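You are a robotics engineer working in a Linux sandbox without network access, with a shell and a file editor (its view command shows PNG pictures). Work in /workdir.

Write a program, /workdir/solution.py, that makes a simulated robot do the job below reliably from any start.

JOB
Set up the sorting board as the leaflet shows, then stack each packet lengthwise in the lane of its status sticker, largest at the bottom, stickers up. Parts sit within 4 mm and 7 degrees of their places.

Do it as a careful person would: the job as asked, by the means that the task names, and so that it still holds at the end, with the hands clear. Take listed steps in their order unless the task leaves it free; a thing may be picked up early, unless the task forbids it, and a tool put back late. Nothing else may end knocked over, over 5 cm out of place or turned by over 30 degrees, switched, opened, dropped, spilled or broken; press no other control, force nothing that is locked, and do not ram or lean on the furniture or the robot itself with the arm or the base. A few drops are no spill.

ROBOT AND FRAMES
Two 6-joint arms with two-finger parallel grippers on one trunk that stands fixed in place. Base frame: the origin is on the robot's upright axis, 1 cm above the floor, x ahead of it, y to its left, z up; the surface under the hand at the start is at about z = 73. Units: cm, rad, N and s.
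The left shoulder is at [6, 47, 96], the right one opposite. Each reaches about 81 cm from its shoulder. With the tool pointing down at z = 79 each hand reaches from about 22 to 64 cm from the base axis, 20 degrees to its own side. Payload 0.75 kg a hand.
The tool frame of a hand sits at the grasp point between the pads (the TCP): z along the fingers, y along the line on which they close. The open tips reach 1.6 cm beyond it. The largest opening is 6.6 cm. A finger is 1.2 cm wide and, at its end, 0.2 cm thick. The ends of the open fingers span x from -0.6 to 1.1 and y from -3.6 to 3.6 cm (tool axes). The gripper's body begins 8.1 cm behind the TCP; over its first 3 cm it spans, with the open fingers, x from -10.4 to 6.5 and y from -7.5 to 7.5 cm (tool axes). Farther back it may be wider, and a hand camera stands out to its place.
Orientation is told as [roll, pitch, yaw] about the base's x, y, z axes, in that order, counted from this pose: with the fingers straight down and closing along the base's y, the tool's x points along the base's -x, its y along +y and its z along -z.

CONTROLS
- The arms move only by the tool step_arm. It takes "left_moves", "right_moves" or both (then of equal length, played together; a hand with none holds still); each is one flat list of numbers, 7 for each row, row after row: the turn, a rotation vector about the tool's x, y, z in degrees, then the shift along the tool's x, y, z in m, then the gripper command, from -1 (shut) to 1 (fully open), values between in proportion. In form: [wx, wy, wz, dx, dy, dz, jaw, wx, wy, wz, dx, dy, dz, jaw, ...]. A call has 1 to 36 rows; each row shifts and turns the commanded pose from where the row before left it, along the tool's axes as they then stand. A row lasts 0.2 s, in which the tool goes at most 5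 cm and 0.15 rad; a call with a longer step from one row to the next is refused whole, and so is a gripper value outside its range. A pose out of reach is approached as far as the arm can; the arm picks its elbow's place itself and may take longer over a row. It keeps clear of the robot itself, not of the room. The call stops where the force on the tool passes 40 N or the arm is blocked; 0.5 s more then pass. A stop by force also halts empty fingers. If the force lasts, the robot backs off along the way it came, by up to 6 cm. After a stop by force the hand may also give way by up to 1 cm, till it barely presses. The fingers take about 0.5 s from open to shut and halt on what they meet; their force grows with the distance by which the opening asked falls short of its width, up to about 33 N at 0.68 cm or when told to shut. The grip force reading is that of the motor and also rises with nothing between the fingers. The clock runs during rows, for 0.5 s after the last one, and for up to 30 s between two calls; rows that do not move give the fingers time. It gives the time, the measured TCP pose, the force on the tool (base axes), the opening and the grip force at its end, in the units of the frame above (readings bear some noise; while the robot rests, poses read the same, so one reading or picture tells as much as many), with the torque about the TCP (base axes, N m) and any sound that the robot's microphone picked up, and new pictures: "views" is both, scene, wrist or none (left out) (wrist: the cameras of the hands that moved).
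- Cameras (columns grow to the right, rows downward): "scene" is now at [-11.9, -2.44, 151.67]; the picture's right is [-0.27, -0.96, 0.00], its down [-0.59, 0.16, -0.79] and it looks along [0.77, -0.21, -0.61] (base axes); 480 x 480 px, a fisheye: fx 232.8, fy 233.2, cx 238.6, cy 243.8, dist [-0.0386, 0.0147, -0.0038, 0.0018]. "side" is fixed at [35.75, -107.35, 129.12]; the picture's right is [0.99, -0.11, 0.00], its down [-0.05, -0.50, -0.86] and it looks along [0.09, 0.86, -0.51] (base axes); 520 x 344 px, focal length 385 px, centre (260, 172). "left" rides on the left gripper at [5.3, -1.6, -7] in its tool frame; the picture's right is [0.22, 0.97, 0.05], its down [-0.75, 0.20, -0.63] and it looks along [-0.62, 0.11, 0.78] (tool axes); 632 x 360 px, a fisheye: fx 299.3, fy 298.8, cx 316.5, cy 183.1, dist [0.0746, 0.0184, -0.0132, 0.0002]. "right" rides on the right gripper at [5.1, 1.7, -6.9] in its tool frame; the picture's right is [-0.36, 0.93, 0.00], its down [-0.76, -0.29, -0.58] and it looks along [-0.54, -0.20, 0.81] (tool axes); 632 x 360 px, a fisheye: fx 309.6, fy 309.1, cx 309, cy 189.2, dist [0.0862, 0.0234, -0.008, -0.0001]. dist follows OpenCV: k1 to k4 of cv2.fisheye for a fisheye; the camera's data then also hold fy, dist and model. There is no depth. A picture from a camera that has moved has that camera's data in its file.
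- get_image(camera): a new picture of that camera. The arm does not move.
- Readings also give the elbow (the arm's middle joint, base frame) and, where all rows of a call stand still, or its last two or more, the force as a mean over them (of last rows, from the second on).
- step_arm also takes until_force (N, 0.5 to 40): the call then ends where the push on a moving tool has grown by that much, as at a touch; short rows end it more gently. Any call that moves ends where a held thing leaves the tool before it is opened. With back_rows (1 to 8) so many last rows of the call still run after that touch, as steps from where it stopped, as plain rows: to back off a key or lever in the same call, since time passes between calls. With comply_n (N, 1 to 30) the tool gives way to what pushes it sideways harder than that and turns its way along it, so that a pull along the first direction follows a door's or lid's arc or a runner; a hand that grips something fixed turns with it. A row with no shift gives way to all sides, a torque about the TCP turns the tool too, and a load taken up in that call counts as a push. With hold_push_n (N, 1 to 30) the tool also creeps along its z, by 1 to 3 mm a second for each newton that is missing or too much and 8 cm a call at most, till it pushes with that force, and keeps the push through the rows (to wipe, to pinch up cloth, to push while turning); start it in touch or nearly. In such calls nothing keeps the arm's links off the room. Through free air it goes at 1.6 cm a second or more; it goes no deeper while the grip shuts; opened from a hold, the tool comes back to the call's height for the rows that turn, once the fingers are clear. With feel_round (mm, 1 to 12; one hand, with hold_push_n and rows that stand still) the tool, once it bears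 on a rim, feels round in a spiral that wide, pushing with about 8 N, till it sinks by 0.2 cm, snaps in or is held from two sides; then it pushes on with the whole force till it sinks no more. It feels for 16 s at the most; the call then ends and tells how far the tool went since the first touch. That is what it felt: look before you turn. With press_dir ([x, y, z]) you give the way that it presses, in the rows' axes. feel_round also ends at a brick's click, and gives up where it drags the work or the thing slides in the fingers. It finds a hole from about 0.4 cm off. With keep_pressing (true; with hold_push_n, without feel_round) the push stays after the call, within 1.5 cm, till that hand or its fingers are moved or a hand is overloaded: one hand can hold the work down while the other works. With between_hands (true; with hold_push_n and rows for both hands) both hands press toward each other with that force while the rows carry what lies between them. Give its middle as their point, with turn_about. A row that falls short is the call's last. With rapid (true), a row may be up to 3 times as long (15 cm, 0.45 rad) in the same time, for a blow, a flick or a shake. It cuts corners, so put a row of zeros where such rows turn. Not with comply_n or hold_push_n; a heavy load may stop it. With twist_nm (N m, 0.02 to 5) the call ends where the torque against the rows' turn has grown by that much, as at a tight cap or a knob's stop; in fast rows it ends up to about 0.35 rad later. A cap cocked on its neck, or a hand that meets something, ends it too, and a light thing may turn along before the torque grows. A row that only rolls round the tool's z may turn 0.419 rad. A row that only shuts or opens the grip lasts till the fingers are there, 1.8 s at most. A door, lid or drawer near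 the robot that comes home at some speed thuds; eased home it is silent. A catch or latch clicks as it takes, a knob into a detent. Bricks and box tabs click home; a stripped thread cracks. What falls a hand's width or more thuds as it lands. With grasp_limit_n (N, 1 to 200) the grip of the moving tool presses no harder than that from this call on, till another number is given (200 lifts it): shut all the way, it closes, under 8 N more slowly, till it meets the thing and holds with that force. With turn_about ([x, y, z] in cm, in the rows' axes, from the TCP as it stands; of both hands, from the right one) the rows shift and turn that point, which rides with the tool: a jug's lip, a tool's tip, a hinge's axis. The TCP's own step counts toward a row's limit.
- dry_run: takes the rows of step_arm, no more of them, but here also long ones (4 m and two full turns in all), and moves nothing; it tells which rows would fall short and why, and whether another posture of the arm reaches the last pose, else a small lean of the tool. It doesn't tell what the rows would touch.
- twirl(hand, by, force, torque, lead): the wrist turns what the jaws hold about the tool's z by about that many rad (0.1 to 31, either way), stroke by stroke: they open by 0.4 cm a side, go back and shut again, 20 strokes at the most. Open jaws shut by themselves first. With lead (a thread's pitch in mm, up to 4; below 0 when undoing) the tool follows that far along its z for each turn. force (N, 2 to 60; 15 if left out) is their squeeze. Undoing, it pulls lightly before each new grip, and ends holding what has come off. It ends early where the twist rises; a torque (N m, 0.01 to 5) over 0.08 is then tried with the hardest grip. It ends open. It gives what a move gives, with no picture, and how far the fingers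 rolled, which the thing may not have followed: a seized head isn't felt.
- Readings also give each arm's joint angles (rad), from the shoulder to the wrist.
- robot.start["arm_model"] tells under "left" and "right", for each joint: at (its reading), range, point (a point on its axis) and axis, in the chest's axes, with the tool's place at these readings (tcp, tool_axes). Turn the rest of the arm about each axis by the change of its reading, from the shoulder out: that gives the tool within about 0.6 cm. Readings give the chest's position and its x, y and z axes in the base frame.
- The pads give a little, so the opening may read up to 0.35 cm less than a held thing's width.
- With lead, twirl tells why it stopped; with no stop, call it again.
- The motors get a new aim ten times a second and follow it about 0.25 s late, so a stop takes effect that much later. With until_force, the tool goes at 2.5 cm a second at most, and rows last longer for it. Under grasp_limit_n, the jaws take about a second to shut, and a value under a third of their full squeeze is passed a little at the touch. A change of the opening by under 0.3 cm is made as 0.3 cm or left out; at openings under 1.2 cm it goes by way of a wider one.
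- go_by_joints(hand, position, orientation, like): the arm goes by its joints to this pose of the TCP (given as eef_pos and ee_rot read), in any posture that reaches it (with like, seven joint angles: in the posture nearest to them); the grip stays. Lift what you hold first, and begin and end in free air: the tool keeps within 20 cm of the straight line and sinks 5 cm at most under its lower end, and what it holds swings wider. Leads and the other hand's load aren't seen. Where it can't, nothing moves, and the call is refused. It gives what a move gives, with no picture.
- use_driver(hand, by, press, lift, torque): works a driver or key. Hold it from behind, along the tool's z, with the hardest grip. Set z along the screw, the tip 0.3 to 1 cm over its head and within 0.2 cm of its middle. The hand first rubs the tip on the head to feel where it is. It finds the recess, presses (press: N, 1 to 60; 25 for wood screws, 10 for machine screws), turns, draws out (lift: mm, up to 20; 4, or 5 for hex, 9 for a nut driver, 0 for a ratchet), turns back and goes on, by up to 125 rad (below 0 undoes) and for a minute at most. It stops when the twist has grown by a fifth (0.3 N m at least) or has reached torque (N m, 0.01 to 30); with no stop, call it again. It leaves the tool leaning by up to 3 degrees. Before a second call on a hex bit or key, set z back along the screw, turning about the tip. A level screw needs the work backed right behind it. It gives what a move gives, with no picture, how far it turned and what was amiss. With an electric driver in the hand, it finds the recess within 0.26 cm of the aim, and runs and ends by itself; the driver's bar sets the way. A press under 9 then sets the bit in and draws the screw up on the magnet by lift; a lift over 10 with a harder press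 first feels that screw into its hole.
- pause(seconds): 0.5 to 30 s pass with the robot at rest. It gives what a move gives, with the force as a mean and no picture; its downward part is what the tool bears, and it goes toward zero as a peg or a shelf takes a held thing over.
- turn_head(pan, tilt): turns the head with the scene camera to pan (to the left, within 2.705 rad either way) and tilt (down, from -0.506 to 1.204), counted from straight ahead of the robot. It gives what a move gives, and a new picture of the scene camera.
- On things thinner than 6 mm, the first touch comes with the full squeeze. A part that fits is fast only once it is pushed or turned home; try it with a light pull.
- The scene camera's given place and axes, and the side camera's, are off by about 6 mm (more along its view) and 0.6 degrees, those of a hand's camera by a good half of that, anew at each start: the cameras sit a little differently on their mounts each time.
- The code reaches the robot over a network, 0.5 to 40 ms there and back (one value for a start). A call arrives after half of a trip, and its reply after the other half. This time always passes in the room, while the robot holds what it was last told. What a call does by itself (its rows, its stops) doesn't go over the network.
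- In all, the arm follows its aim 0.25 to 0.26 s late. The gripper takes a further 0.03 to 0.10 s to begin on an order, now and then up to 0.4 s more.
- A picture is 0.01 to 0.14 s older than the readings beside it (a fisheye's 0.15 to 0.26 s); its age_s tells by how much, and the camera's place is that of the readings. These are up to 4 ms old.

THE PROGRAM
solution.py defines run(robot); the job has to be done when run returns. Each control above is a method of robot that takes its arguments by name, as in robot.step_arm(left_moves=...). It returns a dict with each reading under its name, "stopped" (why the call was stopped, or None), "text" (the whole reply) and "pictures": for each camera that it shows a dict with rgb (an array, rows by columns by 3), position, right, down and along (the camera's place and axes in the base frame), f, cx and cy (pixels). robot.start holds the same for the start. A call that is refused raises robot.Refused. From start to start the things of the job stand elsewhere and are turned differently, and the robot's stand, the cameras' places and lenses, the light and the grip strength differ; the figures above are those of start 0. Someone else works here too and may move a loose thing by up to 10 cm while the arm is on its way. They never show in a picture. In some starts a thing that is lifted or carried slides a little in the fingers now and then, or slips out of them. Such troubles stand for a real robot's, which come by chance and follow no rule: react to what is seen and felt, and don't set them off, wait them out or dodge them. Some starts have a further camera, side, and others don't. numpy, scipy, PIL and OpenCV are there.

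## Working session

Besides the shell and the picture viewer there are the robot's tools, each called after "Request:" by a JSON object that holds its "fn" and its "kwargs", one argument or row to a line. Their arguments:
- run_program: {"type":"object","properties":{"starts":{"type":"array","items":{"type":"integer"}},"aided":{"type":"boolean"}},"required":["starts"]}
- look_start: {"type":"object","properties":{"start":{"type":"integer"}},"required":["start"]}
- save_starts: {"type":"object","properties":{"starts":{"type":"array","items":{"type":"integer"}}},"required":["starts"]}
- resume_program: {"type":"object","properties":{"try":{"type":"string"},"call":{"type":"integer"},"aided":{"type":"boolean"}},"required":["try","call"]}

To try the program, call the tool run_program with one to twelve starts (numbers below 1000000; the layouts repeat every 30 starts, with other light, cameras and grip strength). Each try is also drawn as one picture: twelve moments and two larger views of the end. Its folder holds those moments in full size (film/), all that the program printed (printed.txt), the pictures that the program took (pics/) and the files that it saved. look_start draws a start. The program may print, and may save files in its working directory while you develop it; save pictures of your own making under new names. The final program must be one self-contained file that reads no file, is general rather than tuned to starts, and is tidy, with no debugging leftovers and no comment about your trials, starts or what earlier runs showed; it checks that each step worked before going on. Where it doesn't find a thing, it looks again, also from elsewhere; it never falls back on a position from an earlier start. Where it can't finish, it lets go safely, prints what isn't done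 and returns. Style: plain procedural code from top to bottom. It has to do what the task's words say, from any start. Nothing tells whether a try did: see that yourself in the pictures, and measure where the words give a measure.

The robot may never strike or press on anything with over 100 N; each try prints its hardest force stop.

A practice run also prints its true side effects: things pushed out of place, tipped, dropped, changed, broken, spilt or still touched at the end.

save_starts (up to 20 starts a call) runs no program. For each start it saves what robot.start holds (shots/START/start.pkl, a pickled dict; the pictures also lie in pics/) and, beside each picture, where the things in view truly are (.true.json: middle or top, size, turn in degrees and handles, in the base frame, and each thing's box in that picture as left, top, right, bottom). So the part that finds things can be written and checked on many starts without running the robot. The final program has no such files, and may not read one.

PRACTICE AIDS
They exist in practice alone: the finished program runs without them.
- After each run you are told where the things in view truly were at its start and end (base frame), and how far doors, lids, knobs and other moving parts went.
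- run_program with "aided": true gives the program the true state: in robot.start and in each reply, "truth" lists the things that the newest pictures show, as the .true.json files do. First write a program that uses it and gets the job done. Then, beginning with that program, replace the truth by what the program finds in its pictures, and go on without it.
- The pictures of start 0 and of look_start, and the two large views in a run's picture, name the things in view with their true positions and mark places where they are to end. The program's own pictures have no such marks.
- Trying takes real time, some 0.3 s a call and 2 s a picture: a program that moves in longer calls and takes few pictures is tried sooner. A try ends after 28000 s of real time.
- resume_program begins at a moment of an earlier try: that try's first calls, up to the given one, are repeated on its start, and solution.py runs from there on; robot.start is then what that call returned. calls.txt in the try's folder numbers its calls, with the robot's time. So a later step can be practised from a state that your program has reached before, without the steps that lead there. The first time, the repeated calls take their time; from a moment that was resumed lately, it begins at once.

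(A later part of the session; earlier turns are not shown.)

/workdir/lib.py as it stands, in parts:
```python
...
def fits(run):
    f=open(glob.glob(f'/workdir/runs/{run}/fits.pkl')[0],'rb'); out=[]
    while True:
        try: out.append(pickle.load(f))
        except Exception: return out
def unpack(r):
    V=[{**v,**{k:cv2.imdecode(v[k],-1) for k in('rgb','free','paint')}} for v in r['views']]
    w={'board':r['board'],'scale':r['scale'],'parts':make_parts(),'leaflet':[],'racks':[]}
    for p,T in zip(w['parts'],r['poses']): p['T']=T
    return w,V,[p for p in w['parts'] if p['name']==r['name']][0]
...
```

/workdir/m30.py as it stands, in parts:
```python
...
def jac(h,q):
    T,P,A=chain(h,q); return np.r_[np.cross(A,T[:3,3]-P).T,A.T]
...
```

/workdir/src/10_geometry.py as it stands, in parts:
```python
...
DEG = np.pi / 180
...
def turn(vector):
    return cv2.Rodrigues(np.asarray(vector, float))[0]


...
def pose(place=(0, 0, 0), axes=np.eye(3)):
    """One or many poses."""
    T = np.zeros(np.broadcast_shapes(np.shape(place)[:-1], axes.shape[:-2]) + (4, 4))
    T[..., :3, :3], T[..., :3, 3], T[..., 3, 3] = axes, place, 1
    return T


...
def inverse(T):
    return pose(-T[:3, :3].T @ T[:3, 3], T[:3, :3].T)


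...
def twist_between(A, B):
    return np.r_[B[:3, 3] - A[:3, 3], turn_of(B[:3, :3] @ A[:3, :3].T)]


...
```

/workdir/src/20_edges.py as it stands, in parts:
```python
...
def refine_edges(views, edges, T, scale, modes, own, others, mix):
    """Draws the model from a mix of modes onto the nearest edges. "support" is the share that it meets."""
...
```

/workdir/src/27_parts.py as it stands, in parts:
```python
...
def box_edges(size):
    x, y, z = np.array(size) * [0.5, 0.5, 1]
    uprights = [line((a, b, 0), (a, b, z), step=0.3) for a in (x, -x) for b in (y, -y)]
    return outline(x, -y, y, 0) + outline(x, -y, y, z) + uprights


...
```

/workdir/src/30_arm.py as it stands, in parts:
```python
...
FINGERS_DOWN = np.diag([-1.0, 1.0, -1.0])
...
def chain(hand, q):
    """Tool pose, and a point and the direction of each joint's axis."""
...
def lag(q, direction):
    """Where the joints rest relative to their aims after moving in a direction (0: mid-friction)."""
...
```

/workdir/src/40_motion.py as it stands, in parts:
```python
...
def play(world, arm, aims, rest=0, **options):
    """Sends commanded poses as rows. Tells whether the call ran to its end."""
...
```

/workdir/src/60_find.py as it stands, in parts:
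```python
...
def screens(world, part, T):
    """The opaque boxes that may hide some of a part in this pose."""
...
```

```bash
cd /workdir && cat > m32.py <<'E'
from m30 import *
np.set_printoptions(formatter={'float':lambda x:'%5.2f'%x})
O=pickle.load(open('runs/015_start3/steps.pkl','rb'))
for name in dict.fromkeys(o['name'] for o in O):
    R=[o for o in O if o['name']==name and o['i']>1]
    e=np.array([(o['q']-o['aim']-lag(o['q'],o['d']))*1e3 for o in R]); x=np.array([jac('right',o['q'])@a for o,a in zip(R,e)])*[.01,.01,.01,1,1,1]
    print(name,'dt',R[5]['t']-R[4]['t'],all(o['ok'] for o in R),'mean',x.mean(0),'sd',x.std(0),'pause',(R[-1]['q2']-R[-1]['q'])*1e3)
    for l in (1,2,4,8): print('    inc',l,(x[l:]-x[:-l]).std(0),' joints',(e[l:]-e[:-l]).std(0))
    if name in('1','uf'): print(x[:20])
E
python3 m32.py; tail -20 runs/015_start3/o.txt
```

```text
1 dt 0.7000000000000455 True mean [ 1.32  0.81 -0.70  0.77 -0.79 -0.75] sd [ 0.52  0.53  0.49  2.61  2.92  2.46] pause [ 0.27 -0.24  0.40  0.04 -0.23  0.23]
    inc 1 [ 0.49  0.55  0.46  4.18  2.79  3.52]  joints [ 2.43  3.20  5.12  4.22  4.55  2.85]
    inc 2 [ 0.64  0.49  0.55  3.70  2.91  3.55]  joints [ 1.89  2.95  4.94  3.99  4.20  3.47]
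    inc 4 [ 0.75  0.69  0.58  3.49  3.12  3.61]  joints [ 2.11  3.57  5.80  3.61  4.86  2.95]
    inc 8 [ 0.84  0.82  0.54  3.53  3.14  3.15]  joints [ 1.98  3.59  5.67  3.77  4.48  3.29]
[[ 1.59  0.79 -2.08  2.99  0.63 -3.05]
 [ 1.91  1.01 -1.53  3.87  0.67 -4.92]
 [ 1.78  1.70 -1.09  5.12  1.41  2.92]
 [ 0.70  0.99 -1.27 -2.18  3.86  3.19]
 [ 0.87  0.95 -0.36  1.78  3.03  0.79]
 [ 1.09  0.81 -0.97  4.12  2.92 -1.22]
 [ 0.75  0.68 -1.79 -2.13  3.55 -2.47]
 [ 0.67  0.44 -0.74 -1.05  1.97 -4.23]
 [ 0.03  1.21 -0.60  2.37  2.15  2.87]
 [ 0.25  0.78 -0.68  4.17  0.10 -0.53]
 [ 1.69  1.78 -0.67 -2.64 -2.24 -0.67]
 [ 1.80  1.18 -0.48  2.83 -0.67 -2.50]
 [ 1.74  1.62 -0.61 -1.38  3.61  0.04]
 [ 1.45  0.37 -0.55  1.84  0.82 -1.54]
 [ 1.89  1.46 -0.72 -0.66  1.75 -1.44]
 [ 1.29  1.19 -0.40  3.24 -1.32 -4.69]
 [ 1.71  1.15 -0.70 -1.53 -2.76  2.03]
 [ 1.59  1.05 -0.52  3.06 -6.10 -0.88]
 [ 1.48  1.10 -0.85 -0.29  1.18  2.37]
 [ 1.54  0.60 -0.90  2.96 -2.43 -1.10]]
1r dt 0.8999999999999773 True mean [ 1.26  1.35 -0.89  0.72  0.37 -1.15] sd [ 0.52  0.67  0.57  2.78  2.29  2.21] pause [ 0.00  0.00  0.00  0.00  0.00  0.00]
    inc 1 [ 0.55  0.50  0.43  3.93  3.53  3.59]  joints [ 2.02  4.09  5.85  3.79  4.83  4.08]
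    inc 2 [ 0.54  0.59  0.57  3.62  2.37  3.12]  joints [ 1.89  3.96  6.31  3.35  4.48  3.62]
    inc 4 [ 0.70  0.80  0.58  3.53  2.43  3.19]  joints [ 2.35  4.10  6.48  3.32  4.85  3.90]
    inc 8 [ 0.81  0.82  0.69  3.77  2.95  3.69]  joints [ 2.13  5.42  8.34  3.25  6.38  4.47]
4 dt 1.400000000000034 True mean [ 1.33  1.71 -0.56  0.21 -0.59 -1.49] sd [ 0.42  0.32  0.54  2.53  2.18  1.78] pause [ 0.45 -0.00  0.01  0.09 -0.12  0.46]
    inc 1 [ 0.59  0.40  0.58  3.69  2.52  2.44]  joints [ 1.88  3.46  5.19  3.55  3.85  2.72]
    inc 2 [ 0.56  0.44  0.68  3.23  2.98  2.26]  joints [ 1.71  3.21  5.51  3.07  4.44  2.58]
    inc 4 [ 0.53  0.47  0.61  3.46  3.19  2.77]  joints [ 1.87  3.19  5.27  3.57  4.66  2.77]
    inc 8 [ 0.54  0.50  0.80  3.35  3.00  2.28]  joints [ 1.95  3.98  7.25  3.17  5.73  3.19]
1rrr dt 1.2999999999999545 True mean [ 1.07  1.52 -0.34  1.14  0.31 -0.87] sd [ 0.50  0.48  0.52  2.67  2.60  2.14] pause [ 0.00  0.00  0.00  0.00  0.00  0.00]
    inc 1 [ 0.57  0.52  0.59  3.69  3.64  3.44]  joints [ 2.32  4.41  6.81  3.89  5.71  3.46]
    inc 2 [ 0.64  0.54  0.70  3.49  3.28  2.68]  joints [ 2.00  4.60  7.63  3.68  5.76  3.29]
    inc 4 [ 0.81  0.75  0.76  2.96  3.33  2.67]  joints [ 2.10  5.30  8.69  3.12  5.53  3.68]
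    inc 8 [ 0.71  0.80  0.69  3.69  2.96  2.94]  joints [ 2.23  5.33  9.49  3.92  6.42  3.59]
uf dt 0.7999999999999545 True mean [ 1.21  1.10 -0.44  0.50 -0.73 -0.32] sd [ 0.47  0.46  0.58  2.88  2.71  2.40] pause [ 0.00  0.00  0.00  0.00  0.00  0.00]
    inc 1 [ 0.45  0.44  0.62  4.23  3.30  3.20]  joints [ 2.00  3.97  6.41  4.07  5.73  2.89]
    inc 2 [ 0.50  0.59  0.73  3.75  2.47  3.64]  joints [ 2.13  3.01  5.72  3.81  4.66  3.37]
    inc 4 [ 0.59  0.69  0.67  3.81  2.95  3.47]  joints [ 2.20  3.87  6.16  3.87  4.83  3.56]
    inc 8 [ 0.66  0.65  0.95  3.71  3.10  3.52]  joints [ 1.92  5.12  8.44  3.72  6.16  3.53]
[[ 1.21  0.89 -1.21  2.12  4.45  3.50]
 [ 1.52  1.39 -1.03  4.83 -0.50  1.14]
 [ 1.17  1.77  0.33 -1.93 -0.76  0.82]
 [ 1.17  1.43 -0.21  2.52  2.67  0.08]
 [ 1.23  1.58 -0.88  3.40  1.82 -0.61]
 [ 1.23  1.52 -0.56  5.64  2.69 -0.46]
 [ 1.97  0.26 -0.46 -0.69  3.32 -3.67]
 [ 1.29  0.09 -0.37  2.27  1.70  2.93]
 [ 0.94  0.84 -0.41  3.60 -0.14  1.99]
 [ 1.14  0.39 -0.65 -1.67 -0.23 -0.76]
 [ 0.89  0.66 -0.52  1.39 -2.51 -3.18]
 [ 0.68  1.44 -1.10 -2.20  0.95 -3.27]
 [ 0.43  1.15 -0.31  1.57 -1.70  1.66]
 [ 0.92  0.78 -0.43 -2.30 -2.62 -0.90]
 [ 0.76  0.44 -0.47  3.16 -3.60 -3.64]
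 [ 0.34  1.13 -0.32 -1.08  0.12 -1.65]
 [ 0.46  1.16  0.41  3.04 -0.16 -5.06]
 [ 1.03  0.93  0.22  0.58 -3.72 -1.55]
 [ 0.63  1.15  0.01 -3.70 -0.49  3.88]
 [ 0.88  1.31  0.28  2.49 -4.07 -0.59]]
12 dt 2.8999999999999773 True mean [ 1.19  2.98  0.47  0.03 -0.60 -2.47] sd [ 0.77  1.53  1.22  2.61  2.93  2.34] pause [ 0.00  0.00  0.00  0.00  0.00  0.00]
    inc 1 [ 0.65  0.85  0.74  3.00  3.60  2.75]  joints [ 2.26  4.07  6.42  2.89  5.63  3.24]
    inc 2 [ 0.78  1.07  0.98  2.96  3.65  3.21]  joints [ 2.60  5.18  9.35  2.70  7.46  3.39]
    inc 4 [ 1.08  1.54  1.54  3.57  4.46  3.08]  joints [ 3.76  6.14 11.66  3.39  8.94  4.40]
    inc 8 [ 1.39  2.18  2.15  3.29  4.13  3.25]  joints [ 5.21  6.74 13.70  2.70 10.68  5.81]
left_ee_rot: [-0.035, -0.04, -0.028]
left_wrist_force: [5.3, 1.9, 0.4]
left_mean force: [5.52, 2.67, 0.72]
left_moment: [0.1, -0.12, 0.02]
left_opening: 6.6
left_grasp_force: 0.1
left_joint angles: [-0.541, -0.199, 0.0, 1.861, 0.051, 1.468, -0.576]
left_elbow: [5.89, 46.91, 126.61]
right_eef_pos: [44.99, -22.33, 105.72]
right_ee_rot: [0.148, 0.27, 0.094]
right_wrist_force: [-7.6, -4.9, -2.7]
right_mean force: [-8.16, -4.71, -3.19]
right_moment: [-0.03, -0.04, 0.01]
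right_opening: 6.6
right_grasp_force: 0.1
right_joint angles: [0.463, 0.532, 0.0, 0.84, 0.255, 1.958, 0.463]
right_elbow: [24.21, -37.91, 118.8]
chest position: [0.02, -0.0, 96.0]
chest axes: [[1.0, 0.0, 0.0], [0.0, 1.0, 0.0], [0.0, 0.0, 1.0]]
head pan, tilt: [0.002, 0.901]
```

```bash
cd /workdir && cat > m33.py <<'E'
from m30 import *
np.set_printoptions(formatter={'float':lambda x:'%6.2f'%x})
O=[o for o in pickle.load(open('runs/015_start3/steps.pkl','rb'))]
def rep(q):
    T=chain('right',q)[0]; R=Rotation.from_matrix(T[:3,:3]@FINGERS_DOWN)
    return np.r_[T[:3,3]*10,R.as_euler('xyz')*1e3,R.as_rotvec()*1e3,q*1e3]
A=np.array([rep(o['q']-lag(o['q'],o['d'])) for o in O]); B=np.array([rep(o['aim']) for o in O])
m=np.array([o['i']>2 for o in O])[1:]; D=np.diff(A,axis=0)[m]; DB=np.diff(B,axis=0)[m]
for k in range(15):
    P=np.geomspace(.3,3,400) if k<3 else np.geomspace(2.5,25,400)
    c=np.abs(np.exp(2j*np.pi*D[:,k,None]/P).mean(0)); cb=np.abs(np.exp(2j*np.pi*(DB[:,k,None]+np.random.permutation(D[:,k]-DB[:,k])[:,None])/P).mean(0))
    i=(c-cb).argmax(); print(k,'%.2f %.2f %.2f'%(P[i],c[i],cb[i]))
print(np.c_[D[:25,:6],DB[:25,:6]])
print((A-B)[-34:,:6])
E
python3 m33.py
```

```text
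0 1.66 0.14 0.05
1 0.45 0.13 0.03
2 1.14 0.19 0.06
3 9.87 0.38 0.03
4 2.50 0.26 0.07
5 9.70 0.29 0.09
6 11.40 0.30 0.07
7 9.05 0.20 0.03
8 8.02 0.26 0.06
9 2.51 0.06 0.06
10 3.30 0.00 0.00
11 2.50 0.02 0.02
12 11.87 0.03 0.03
13 2.92 0.10 0.10
14 9.87 0.18 0.18
[[  0.95   7.92  -1.38  14.13  12.04  -2.92   0.64   7.70  -1.94  13.22  11.99  -0.93]
 [  0.35   8.41  -1.48  14.00  13.00   7.12   0.49   7.72  -1.92  12.84  12.29  -0.61]
 [ -0.73   7.01  -2.10   5.09  15.01   1.07   0.34   7.73  -1.91  12.47  12.58  -0.29]
 [  0.34   7.71  -0.98  16.10  12.05  -2.89   0.19   7.74  -1.89  12.10  12.86   0.03]
 [  0.27   7.61  -2.48  14.10  13.03  -1.90   0.04   7.75  -1.87  11.73  13.13   0.35]
 [ -0.43   7.61  -2.69   5.13  14.01   0.07  -0.11   7.75  -1.86  11.36  13.38   0.67]
 [ -0.35   7.50  -0.79  12.09  12.05  -0.89  -0.26   7.75  -1.84  11.00  13.63   0.98]
 [ -1.04   8.51  -1.69  13.99  14.01   8.14  -0.40   7.74  -1.82  10.64  13.86   1.29]
 [ -0.33   7.31  -1.88  12.10  12.04  -1.89  -0.55   7.73  -1.81  10.28  14.08   1.59]
 [  0.73   8.71  -1.77   3.14  11.99   2.09  -0.70   7.71  -1.79   9.93  14.29   1.89]
 [ -0.74   7.10  -1.58  15.04  16.02   0.16  -0.85   7.69  -1.77   9.57  14.49   2.18]
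 [ -1.06   8.10  -1.89   5.05  18.98   5.15  -1.00   7.67  -1.76   9.23  14.68   2.47]
 [ -1.42   6.40  -1.69  12.05  12.03   1.12  -1.14   7.64  -1.74   8.88  14.86   2.75]
 [ -0.86   8.70  -1.88   6.10  16.00   3.14  -1.29   7.61  -1.72   8.55  15.03   3.03]
 [ -2.03   7.30  -1.39  12.08  12.06   0.13  -1.43   7.58  -1.70   8.21  15.19   3.31]
 [ -1.15   7.50  -1.98   3.02  13.95  10.12  -1.57   7.54  -1.69   7.88  15.34   3.57]
 [ -1.83   7.40  -1.48  12.08  12.05   1.14  -1.71   7.49  -1.67   7.55  15.48   3.83]
 [ -1.96   7.49  -1.99   4.01  22.95   7.20  -1.85   7.45  -1.65   7.23  15.61   4.09]
 [ -1.93   6.90  -1.68  10.08  12.04   1.13  -1.99   7.39  -1.64   6.91  15.73   4.34]
 [ -2.45   7.59  -1.29   4.07  17.00   5.17  -2.13   7.34  -1.62   6.60  15.85   4.58]
 [ -2.26   6.69  -0.80   2.07  15.00   4.15  -2.26   7.28  -1.60   6.29  15.95   4.82]
 [ -1.63   6.89  -1.98  10.05  15.00   3.17  -2.39   7.22  -1.58   5.98  16.05   5.06]
 [ -3.03   6.79  -1.80   2.03  15.97   9.14  -2.52   7.15  -1.57   5.68  16.14   5.28]
 [ -2.84   7.48  -1.09  11.10  16.05   0.20  -2.65   7.09  -1.55   5.38  16.22   5.50]
 [ -2.46   6.98  -1.59   3.03  20.95   7.21  -2.78   7.01  -1.54   5.09  16.29   5.72]]
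[[  1.28   1.70  -2.09   1.73   1.39   1.99]
 [  0.82   3.14  -0.25  -0.47   1.16   2.42]
 [  1.19   2.46  -1.14   2.91  -0.44  -4.06]
 [  0.47   2.85  -0.77   1.57   3.60  -0.83]
 [ -0.39   4.43  -0.71   1.71  -0.61   0.02]
 [  0.89   4.29  -0.94   3.15   0.82  -1.40]
 [  0.61   4.84   0.38   3.00  -0.99  -1.16]
 [  1.29   4.48   0.31   3.16  -2.12   0.77]
 [  0.69   6.71   2.21   5.81  -5.41  -1.63]
 [  1.58   5.85   1.90   1.71  -4.08   0.68]
 [  1.91   5.19   1.87  -1.98  -0.95  -1.32]
 [  1.50   5.14   2.02  -0.29  -2.99  -4.64]
 [  1.05   3.60   1.25   0.66   1.69  -5.22]
 [  0.85   3.88   0.87   1.03   1.20  -5.13]
 [  0.90   3.28   0.37   2.69  -2.50  -1.35]
 [  0.07   3.00   0.94  -0.23   0.63  -2.81]
 [  1.01   2.06  -0.28   0.16   0.55  -3.57]
 [  0.89   2.56  -0.33   0.91  -5.64  -1.65]
 [  0.71   2.08  -0.71  -2.00  -4.00  -2.95]
 [  1.96   0.65  -0.59   1.35  -3.55  -3.49]
 [  2.05   0.86  -0.80  -0.89  -2.19  -5.30]
 [  2.56   1.61  -0.91   1.09   1.98  -0.31]
 [  3.14   0.52  -1.15  -0.48   1.11  -6.63]
 [  2.44   1.69  -1.12  -3.74   1.14  -7.19]
 [  1.96   1.41  -0.00  -2.83   2.01  -1.95]
 [  2.42   1.39  -0.30  -6.54   3.79  -0.95]
 [  1.24   1.66   0.59   0.11  -3.39  -5.22]
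 [  0.65   1.67   1.25  -1.00   2.25  -5.60]
 [  0.89   2.27   1.21  -4.77   3.82  -7.23]
 [  0.93   2.32   2.84   0.60   4.29  -1.06]
 [  0.82   3.08   3.16  -4.56  -0.21  -3.15]
 [  0.17   3.93   1.58   2.43   3.17   1.63]
 [  1.03   2.67   1.68   0.80  -6.42  -1.89]
 [  0.38   2.69   0.95  -1.59  -3.11  -0.48]]
```

```bash
cd /workdir && cat > m34.py <<'E'
from m30 import *
np.set_printoptions(formatter={'float':lambda x:'%6.2f'%x})
O=[o for o in pickle.load(open('runs/015_start3/steps.pkl','rb'))]
R=[o for o in O if o['name']=='12' and o['i']>1]
act=np.array([chain('right',o['q']-lag(o['q'],o['d']))[0] for o in R])
for quantum in (1e-6,.005,.01,.02,.025,.05,.1):
    T=chain('right',R[0]['aim'])[0]; res=[]
    for k in range(1,len(R)):
        a,b=R[k-1]['aim'],R[k]['aim']; P=[chain('right',a+(b-a)*i/12)[0] for i in range(13)]
        for A,B in zip(P,P[1:]):
            s=inverse(A)@B; s[:3,3]=np.round(s[:3,3]/quantum)*quantum; T=T@s
        res.append(twist_between(T,act[k])[:3]*10)
    print(quantum,np.std(res,0),np.diff(res,axis=0).std(0))
# absolute quantisation of orientation
A=np.array([chain('right',o['q']-lag(o['q'],o['d']))[0] for o in O if o['i']>1])
import itertools
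res=[]
for nm,post in (('fd',FINGERS_DOWN),('I',np.eye(3))):
    Rr=Rotation.from_matrix(A[:,:3,:3]@post)
    reps={s:Rr.as_euler(s) for s in ('xyz','xzy','yxz','yzx','zxy','zyx','zyz','zxz')}; reps['rv']=Rr.as_rotvec(); reps['q']=Rr.as_quat(canonical=True); reps['m']=Rr.as_matrix().reshape(-1,9); reps['p']=A[:,:3,3]/10
    for s,V in reps.items():
        for k in range(V.shape[1]):
            P=1/np.linspace(45,350,3000); c=np.abs(np.exp(2j*np.pi*V[:,k,None]/P).mean(0)); res.append((c.max(),nm,s,k,P[c.argmax()]))
for r in sorted(res,reverse=True)[:14]: print(r)
E
python3 m34.py
```

```text
1e-06 [  0.79   1.55   1.21] [  0.65   0.86   0.75]
0.005 [  0.78   1.73   1.31] [  0.68   0.88   0.80]
0.01 [  0.45   0.47   0.43] [  0.57   0.71   0.62]
0.02 [  2.52   1.70   2.35] [  0.98   0.95   0.95]
0.025 [  3.60   5.67   6.19] [  1.10   1.44   1.06]
0.05 [ 13.41  12.13  16.62] [  1.19   1.00   1.58]
0.1 [ 13.07  41.13  22.18] [  1.23   0.90   1.05]
(np.float64(0.6771962439736141), 'I', 'q', 1, np.float64(0.02144670504523188))
(np.float64(0.6618804020566988), 'fd', 'q', 3, np.float64(0.022222222222222223))
(np.float64(0.46909097087750545), 'fd', 'm', 4, np.float64(0.022222222222222223))
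(np.float64(0.4690909708775052), 'I', 'm', 4, np.float64(0.022222222222222223))
(np.float64(0.31971310407381137), 'I', 'xyz', 2, np.float64(0.02217211296761792))
(np.float64(0.2965860758216639), 'I', 'm', 8, np.float64(0.019725721051073765))
(np.float64(0.29658607582166224), 'fd', 'm', 8, np.float64(0.019725721051073765))
(np.float64(0.29505655764268646), 'I', 'm', 0, np.float64(0.017175911342745053))
(np.float64(0.29505655764268507), 'fd', 'm', 0, np.float64(0.017175911342745053))
(np.float64(0.24388469840965202), 'fd', 'zxy', 0, np.float64(0.01885570575290789))
(np.float64(0.2438846984096509), 'I', 'zxy', 0, np.float64(0.01885570575290789))
(np.float64(0.24342574110561252), 'fd', 'm', 3, np.float64(0.018712173207711985))
(np.float64(0.24342574110561252), 'I', 'm', 3, np.float64(0.018712173207711985))
(np.float64(0.24341225043328277), 'fd', 'xzy', 1, np.float64(0.018712173207711985))
```

```bash
cd /workdir && cat > m35.py <<'E'
from m30 import *
np.set_printoptions(formatter={'float':lambda x:'%6.2f'%x})
O=[o for o in pickle.load(open('runs/015_start3/steps.pkl','rb'))]
act=np.array([chain('right',o['q']-lag(o['q'],o['d']))[0] for o in O]); aim=np.array([chain('right',o['aim'])[0] for o in O]); meas=np.array([chain('right',o['q'])[0] for o in O])
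m=np.array([o['i']>1 for o in O]); E=np.array([twist_between(a,b) for a,b in zip(aim,act)])
prev=np.roll(meas,1,0)
res=[]
for nm,M in (('fd',aim[:,:3,:3]@FINGERS_DOWN),('I',aim[:,:3,:3]),('relb',aim[:,:3,:3]@prev[:,:3,:3].transpose(0,2,1)),('relt',prev[:,:3,:3].transpose(0,2,1)@aim[:,:3,:3])):
    Rr=Rotation.from_matrix(M)
    reps={s:Rr.as_euler(s) for s in ('xyz','xzy','yxz','yzx','zxy','zyx')}; reps['rv']=Rr.as_rotvec(); reps['q']=Rr.as_quat(canonical=True); reps['m']=Rr.as_matrix().reshape(-1,9)
    for s,V in reps.items():
        for k in range(V.shape[1]):
          for j in (3,4,5):
            e=E[m,j]-E[m,j].mean(); P=1/np.linspace(60,350,3000); c=np.abs((e[:,None]*np.exp(2j*np.pi*V[m,k,None]/P)).mean(0))/e.std(); res.append((round(c.max(),2),nm,s,k,j,round(P[c.argmax()],5)))
for r in sorted(res,reverse=True)[:14]: print(*r)
E
python3 m35.py
```

```text
0.33 relt zyx 2 3 0.01387
0.33 relt zxy 1 3 0.01387
0.33 relt yzx 2 3 0.0138
0.33 relt yxz 1 3 0.0138
0.33 relt xzy 0 3 0.01387
0.33 relt xyz 0 3 0.0138
0.33 relt rv 0 3 0.01383
0.33 relt q 0 3 0.00692
0.33 relt m 7 3 0.0138
0.33 relt m 5 3 0.01387
0.33 relb zyx 2 3 0.01127
0.33 relb zxy 1 3 0.01127
0.33 relb xzy 0 3 0.01127
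0.33 relb m 5 3 0.01127
```

```bash
cd /workdir && cat > m36.py <<'E'
from m30 import *
np.set_printoptions(formatter={'float':lambda x:'%6.2f'%x})
O=[o for o in pickle.load(open('runs/015_start3/steps.pkl','rb')) if o['i']>1]
act=np.array([chain('right',o['q']-lag(o['q'],o['d']))[0] for o in O]); aim=np.array([chain('right',o['aim'])[0] for o in O])
E=np.array([twist_between(a,b) for a,b in zip(aim,act)]).reshape(6,-1,6); E-=E.mean(1,keepdims=True)
G=Rotation.create_group('O').as_matrix().round(); res=[]
for psi in range(0,360,90):
  for ci,C in enumerate(G):
    Rr=Rotation.from_matrix(turn(psi*DEG*Z)@aim[:,:3,:3]@C)
    reps={s:Rr.as_euler(s) for s in ('xyz','zyx')}; reps['rv']=Rr.as_rotvec(); reps['q']=Rr.as_quat(canonical=True)
    for s,V in reps.items():
        V=V.reshape(6,-1,V.shape[1])
        for P in (.004,.005,.5*DEG,.01,DEG,.02):
          c=np.abs(np.einsum('snj,snk->sjk',E[...,3:],np.exp(2j*np.pi*V/P))/E.shape[1]).mean(0)/E[...,3:].std((0,1))[:,None]
          res.append((round(c.max(1).mean(),2),psi,C.ravel().astype(int),s,P,c.max(1)))
for r in sorted(res,key=lambda r:-r[0])[:10]: print(*r)
for j in range(6): print(j,np.corrcoef(E[...,j])[0])
E
python3 m36.py 2>&1 | grep -v -i warn
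```

```text
0.27 0 [ 1  0  0  0 -1  0  0  0 -1] q 0.02 [  0.29   0.30   0.21]
0.27 90 [ 0  1  0  1  0  0  0  0 -1] q 0.02 [  0.29   0.30   0.21]
0.27 180 [-1  0  0  0  1  0  0  0 -1] q 0.02 [  0.29   0.30   0.21]
0.27 270 [ 0 -1  0 -1  0  0  0  0 -1] q 0.02 [  0.29   0.30   0.21]
0.26 0 [-1  0  0  0 -1  0  0  0  1] q 0.02 [  0.29   0.30   0.20]
0.26 0 [1 0 0 0 1 0 0 0 1] q 0.02 [  0.29   0.30   0.20]
0.26 0 [0 1 0 0 0 1 1 0 0] rv 0.017453292519943295 [  0.25   0.31   0.21]
0.26 90 [ 0 -1  0  1  0  0  0  0  1] q 0.02 [  0.29   0.30   0.20]
0.26 90 [ 0  1  0 -1  0  0  0  0  1] q 0.02 [  0.29   0.30   0.20]
0.26 90 [-1  0  0  0  0  1  0  1  0] rv 0.017453292519943295 [  0.25   0.31   0.21]
0 [  1.00  -0.41   0.18  -0.00  -0.09  -0.08]
1 [  1.00   0.36   0.09   0.17  -0.29   0.28]
2 [  1.00   0.24   0.27   0.03   0.12   0.03]
3 [  1.00   0.26   0.24   0.01   0.08   0.36]
4 [  1.00   0.36   0.21   0.22   0.41  -0.18]
5 [  1.00  -0.15   0.43  -0.07   0.19   0.09]
```

```bash
cd /workdir && cat > m37.py <<'E'
from m30 import *
np.set_printoptions(formatter={'float':lambda x:'%5.1f'%x},linewidth=220)
O=[o for o in pickle.load(open('runs/015_start3/steps.pkl','rb')) if o['i']>1]
off=pickle.load(open('runs/014_start3/ck_293.20.pkl','rb'))['arms']['right']['offsets']
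act=np.array([chain('right',o['q']-lag(o['q'],o['d']))[0] for o in O]); aim=np.array([chain('right',o['aim'])[0] for o in O])
E=np.array([twist_between(a,b) for a,b in zip(aim,act)]).reshape(6,-1,6); E-=E.mean(1,keepdims=True)
for j in (3,4,5): print(E[:,:,j]*1e3)
print(E[:2,:,0]*10)
E
python3 m37.py 2>&1 | grep -v -i warn
```

```text
[[  2.2   3.1   4.3  -3.0   1.0   3.3  -2.9  -1.8   1.6   3.4  -3.4   2.1  -2.1   1.1  -1.4   2.5  -2.3   2.3  -1.1   2.2  -0.4  -4.5  -0.4  -4.0   1.7  -0.6  -4.8   2.4  -1.7  -3.2   3.0   1.4]
 [  6.0   0.9   2.0   3.5   0.4   4.6  -1.7  -0.9   0.4   3.1  -1.8   2.6  -1.7   1.4  -3.2   0.5   2.7  -1.1   1.8  -0.5  -4.8  -2.3   2.8  -2.0  -3.2   1.1  -1.2  -4.8   0.6  -2.3  -5.6   2.5]
 [  5.0   0.9   0.0   0.5   1.4   1.6   2.2   2.2   1.5   0.2   0.2  -0.4  -0.6  -4.6   2.8  -2.4   4.6   0.1  -4.1   2.9  -0.6  -3.2  -4.0   0.4  -3.2  -0.2  -4.7   0.7   0.4  -3.5   2.6   1.1]
 [  6.3   2.2   2.3   3.8   0.7   2.9  -1.5   1.3   2.7  -3.6  -1.6   2.7   0.5  -5.5  -0.0  -2.2   1.7  -2.8   1.1  -2.1   3.5  -1.9  -3.7   0.3  -2.9   1.7  -0.8  -2.7  -3.2   2.2   0.4  -1.7]
 [  1.5   4.3  -2.4   2.0   2.9   5.1  -1.2   1.7   3.1  -2.2   0.9  -2.6   1.1  -2.8   2.7  -1.5   2.6   0.1  -4.2   2.0  -1.7   3.2   0.0  -3.4   3.8  -1.8  -3.9   2.9   0.6  -3.0  -5.2  -4.6]
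 [  2.7   1.4   1.6   3.0   2.8   3.0   5.6   1.6  -2.1  -0.4   0.5   0.9   2.6  -0.4   0.0   0.9  -2.1   1.3  -1.0   0.9  -0.6  -3.9  -3.0  -6.8   0.2  -1.2  -5.0   0.2  -4.5   2.0   1.2  -1.3]]
[[  1.4   1.5   2.2   4.6   3.8   3.7   4.4   2.8   2.9   0.9  -1.4   0.1   4.4   1.6   2.5  -0.5  -2.0  -5.3   1.9  -1.6  -0.6  -1.7  -2.6  -2.9  -2.8   1.7  -5.0  -1.8  -1.6  -5.3  -4.3  -1.1]
 [  2.0   3.0   2.8   4.2   0.5   1.3   2.0   0.4   0.6  -1.5   0.2  -0.2  -0.9  -3.7   2.2  -0.9  -4.2   1.2  -3.3   2.9  -2.1   1.0  -3.8   0.8  -3.6   3.4  -3.2  -0.9   1.0   1.1  -1.8  -0.6]
 [ -1.3   1.7  -1.5  -1.0  -0.9   2.0  -0.3  -1.9   1.2   0.2   0.9  -1.6   1.7   2.7   4.8   3.5   2.3   0.7  -1.0  -1.6  -2.6   4.3   1.2  -2.8   1.7  -0.4  -4.1  -3.2  -2.8  -1.7  -0.8   0.4]
 [  5.7   0.8   2.6   4.1  -1.7  -0.8   2.8   3.2   1.4   0.4  -1.9  -1.3  -1.0  -1.0   0.1  -1.1   4.6   1.0  -4.5   2.6  -3.9  -1.2  -3.3  -0.3  -2.7   0.2  -2.3   2.1  -5.4  -0.6   1.6  -0.2]
 [  5.2   0.2  -0.0   3.4   2.6   3.4   4.1   2.4   0.6   0.5  -1.8   1.7  -1.0  -1.9  -2.9   0.9   0.6  -3.0   0.2  -3.3   1.6  -4.1   0.6  -1.8   3.3  -1.3   4.1  -1.9   0.4  -2.5  -5.3  -5.0]
 [  0.1   4.1  -0.1   1.4  -0.5  -1.6  -4.9  -3.5  -0.4  -2.4   2.2   1.8  -1.9   1.2   1.1  -5.1  -3.5  -3.0  -1.7   2.6   1.7   1.6   2.4   4.0  -2.8   2.7   4.1   4.9   0.0   3.9  -5.8  -2.7]]
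[[ -2.3  -4.1   3.7   3.9   1.6  -0.4  -1.8  -3.5   3.7   0.3   0.0  -1.7   0.8  -0.8  -0.7  -3.9   2.7  -0.1   3.1  -0.3   0.4   0.2  -2.1   2.3  -3.9  -2.1   2.0  -3.4  -1.7   2.4   1.4   4.0]
 [  2.1   2.1   1.1  -0.3  -1.7  -2.3  -2.7   3.6   1.6  -0.6  -1.7  -2.5   1.0   0.5  -4.4   1.5  -2.0   1.5  -2.6   2.4  -1.7  -1.5   4.0  -2.5   1.4   0.2   3.8  -3.4   1.3   2.6  -1.0   0.2]
 [  2.6   0.9   1.5   2.1  -0.7   0.2  -1.2  -2.0  -0.2  -2.7  -1.4  -1.4  -1.7   0.7  -1.9  -2.0   1.5  -2.1  -0.8  -1.3   1.6   2.3  -2.4   4.0  -0.8  -2.7   1.4   0.5   1.4   2.0   1.1   1.7]
 [  2.4   0.7   1.5   0.2  -1.2  -3.0  -2.0   2.6   1.6  -0.3  -1.8   1.5  -1.8   5.5   0.8  -0.3  -1.6   1.9  -3.1   2.0  -2.8   2.1  -4.5   1.0  -0.8   2.0   0.7   1.2  -3.7  -1.2  -0.3   0.7]
 [  3.9   1.5   1.1   0.4  -0.2  -0.0  -3.3   3.3   2.4  -0.5  -2.9  -3.0   2.0  -0.6  -3.3  -1.3  -4.7  -1.2   4.2  -0.3   0.7  -4.3   2.2   2.7   1.4  -1.2   2.6  -2.5  -2.1  -0.5   0.7   3.0]
 [ -1.0   1.9   2.8   1.6   1.8   3.7   1.6   3.3   0.9  -2.2  -2.7  -2.6   1.2  -0.4  -1.1   0.8  -0.5  -1.1  -2.8   2.1  -4.1  -4.4   0.8   2.4  -2.8  -3.0  -3.9   1.3   0.3   3.5   0.4   2.4]]
[[  0.3   0.6   0.5  -0.6  -0.5  -0.2  -0.5  -0.6  -1.3  -1.1   0.4   0.5   0.4   0.1   0.6  -0.0   0.4   0.3   0.2   0.2  -0.1  -0.1   0.7   0.1  -0.0   0.3   0.4   0.6   0.1  -0.3  -0.1  -1.2]
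 [ -1.3  -0.1   0.3   0.1   0.1   0.6   0.0   0.9   0.3   0.1   0.6  -0.3   0.2  -0.2  -0.0   0.2  -0.5   0.2   0.1  -0.0  -0.3  -0.7  -0.7  -0.9  -0.3  -0.2  -0.1  -0.7   0.5   0.4   1.1   0.6]]
```

```bash
cd /workdir && cat >> m37.py <<'E'
G=Rotation.create_group('O').as_matrix().round(); res=[]
tru=np.array([chain('right',o['aim']+off)[0] for o in O])
for nm,AA in (('aim',aim),('true',tru)):
 for psi in np.arange(0,90,2.):
  for ci,C in enumerate(G):
    M=turn(psi*DEG*Z)@AA[:,:3,:3]@C; Rr=Rotation.from_matrix(M)
    reps={s:Rr.as_euler(s) for s in ('xyz','zyx')}; reps['rv']=Rr.as_rotvec(); reps['q']=Rr.as_quat(canonical=True); reps['m']=M.reshape(-1,9)
    for s,V in reps.items():
        V=V.reshape(6,-1,V.shape[1])
        for P in (.5*DEG,.01):
          c=np.abs(np.einsum('snj,snk->sjk',E[...,3:],np.exp(2j*np.pi*V/P))/E.shape[1]).mean(0)/E[...,3:].std((0,1))[:,None]
          res.append((round(c.max(1).mean(),2),nm,psi,C.ravel().astype(int),s,P,c.max(1)*10))
for r in sorted(res,key=lambda r:-r[0])[:10]: print(*r)
E
python3 m37.py 2>&1 | grep -v -i warn | tail -10
```

```text
0.32 aim 8.0 [-1  0  0  0  0  1  0  1  0] rv 0.01 [  3.5   3.8   2.2]
0.3 true 14.0 [-1  0  0  0  0  1  0  1  0] rv 0.01 [  3.3   3.6   2.1]
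0.28 aim 48.0 [-1  0  0  0  1  0  0  0 -1] rv 0.008726646259971648 [  2.8   3.4   2.1]
0.27 true 6.0 [ 1  0  0  0 -1  0  0  0 -1] m 0.008726646259971648 [  2.9   3.0   2.3]
0.27 true 6.0 [-1  0  0  0  1  0  0  0 -1] m 0.008726646259971648 [  2.9   3.0   2.3]
0.27 true 6.0 [-1  0  0  0 -1  0  0  0  1] m 0.008726646259971648 [  2.9   3.0   2.3]
0.27 true 6.0 [1 0 0 0 1 0 0 0 1] m 0.008726646259971648 [  2.9   3.0   2.3]
0.27 true 6.0 [ 0  0 -1 -1  0  0  0  1  0] m 0.008726646259971648 [  2.9   3.0   2.3]
0.27 true 6.0 [ 0 -1  0  0  0 -1  1  0  0] m 0.008726646259971648 [  2.9   3.0   2.3]
0.27 true 6.0 [ 0  1  0  0  0 -1 -1  0  0] m 0.008726646259971648 [  2.9   3.0   2.3]
```

```bash
cd /workdir
cat > m38.py <<'E'
from lib import *
F=[r for r in fits('014_start3') if 'sign' in r['name']]
U=[(r,)+unpack(r) for r in F]
def score(size,lift):
    out=[]
    e=np.concatenate(box_edges(size)); e[:,2]+=lift; own=[(pose((size[2]/2+lift)*Z),np.array(size))]
    for r,w,V,p in U:
        T=r['fit']['T']; m=np.diag([.1,.1,.15,.01,.01,.01,0])[:6]
        f=max((refine_edges(V,e,T,w['scale'],m,own,screens(w,p,T),np.array(x,float)) for x in ([0]*6,[0,1,1,0,0,0],[0,-1,1,0,0,0],[0,1,-1,0,0,0],[0,-1,-1,0,0,0])),key=lambda f:f['support']); out.append((len(V),f['support']))
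    o=np.array(out); return o[o[:,0]==1,1].mean().round(3),o[o[:,0]==2,1].mean().round(3)
for size in ((.5,6.4,5.8),(.5,6.3,5.7),(.5,6.2,5.6),(.5,6.2,5.7),(.5,6.3,5.6),(.44,6.3,5.7),(.38,6.3,5.7),(.44,6.4,5.8),(.38,6.4,5.8),(.44,6.2,5.6)):
    print(size,score(size,(5.8-size[2])/2))
E
time python3 m38.py
```

```text
(0.5, 6.4, 5.8) (np.float64(0.681), np.float64(0.612))
(0.5, 6.3, 5.7) (np.float64(0.67), np.float64(0.635))
(0.5, 6.2, 5.6) (np.float64(0.66), np.float64(0.636))
(0.5, 6.2, 5.7) (np.float64(0.66), np.float64(0.634))
(0.5, 6.3, 5.6) (np.float64(0.669), np.float64(0.637))
(0.44, 6.3, 5.7) (np.float64(0.675), np.float64(0.606))
(0.38, 6.3, 5.7) (np.float64(0.538), np.float64(0.56))
(0.44, 6.4, 5.8) (np.float64(0.673), np.float64(0.586))
(0.38, 6.4, 5.8) (np.float64(0.537), np.float64(0.551))
(0.44, 6.2, 5.6) (np.float64(0.669), np.float64(0.592))
real	0m10.205s
user	0m10.163s
sys	0m0.148s
```

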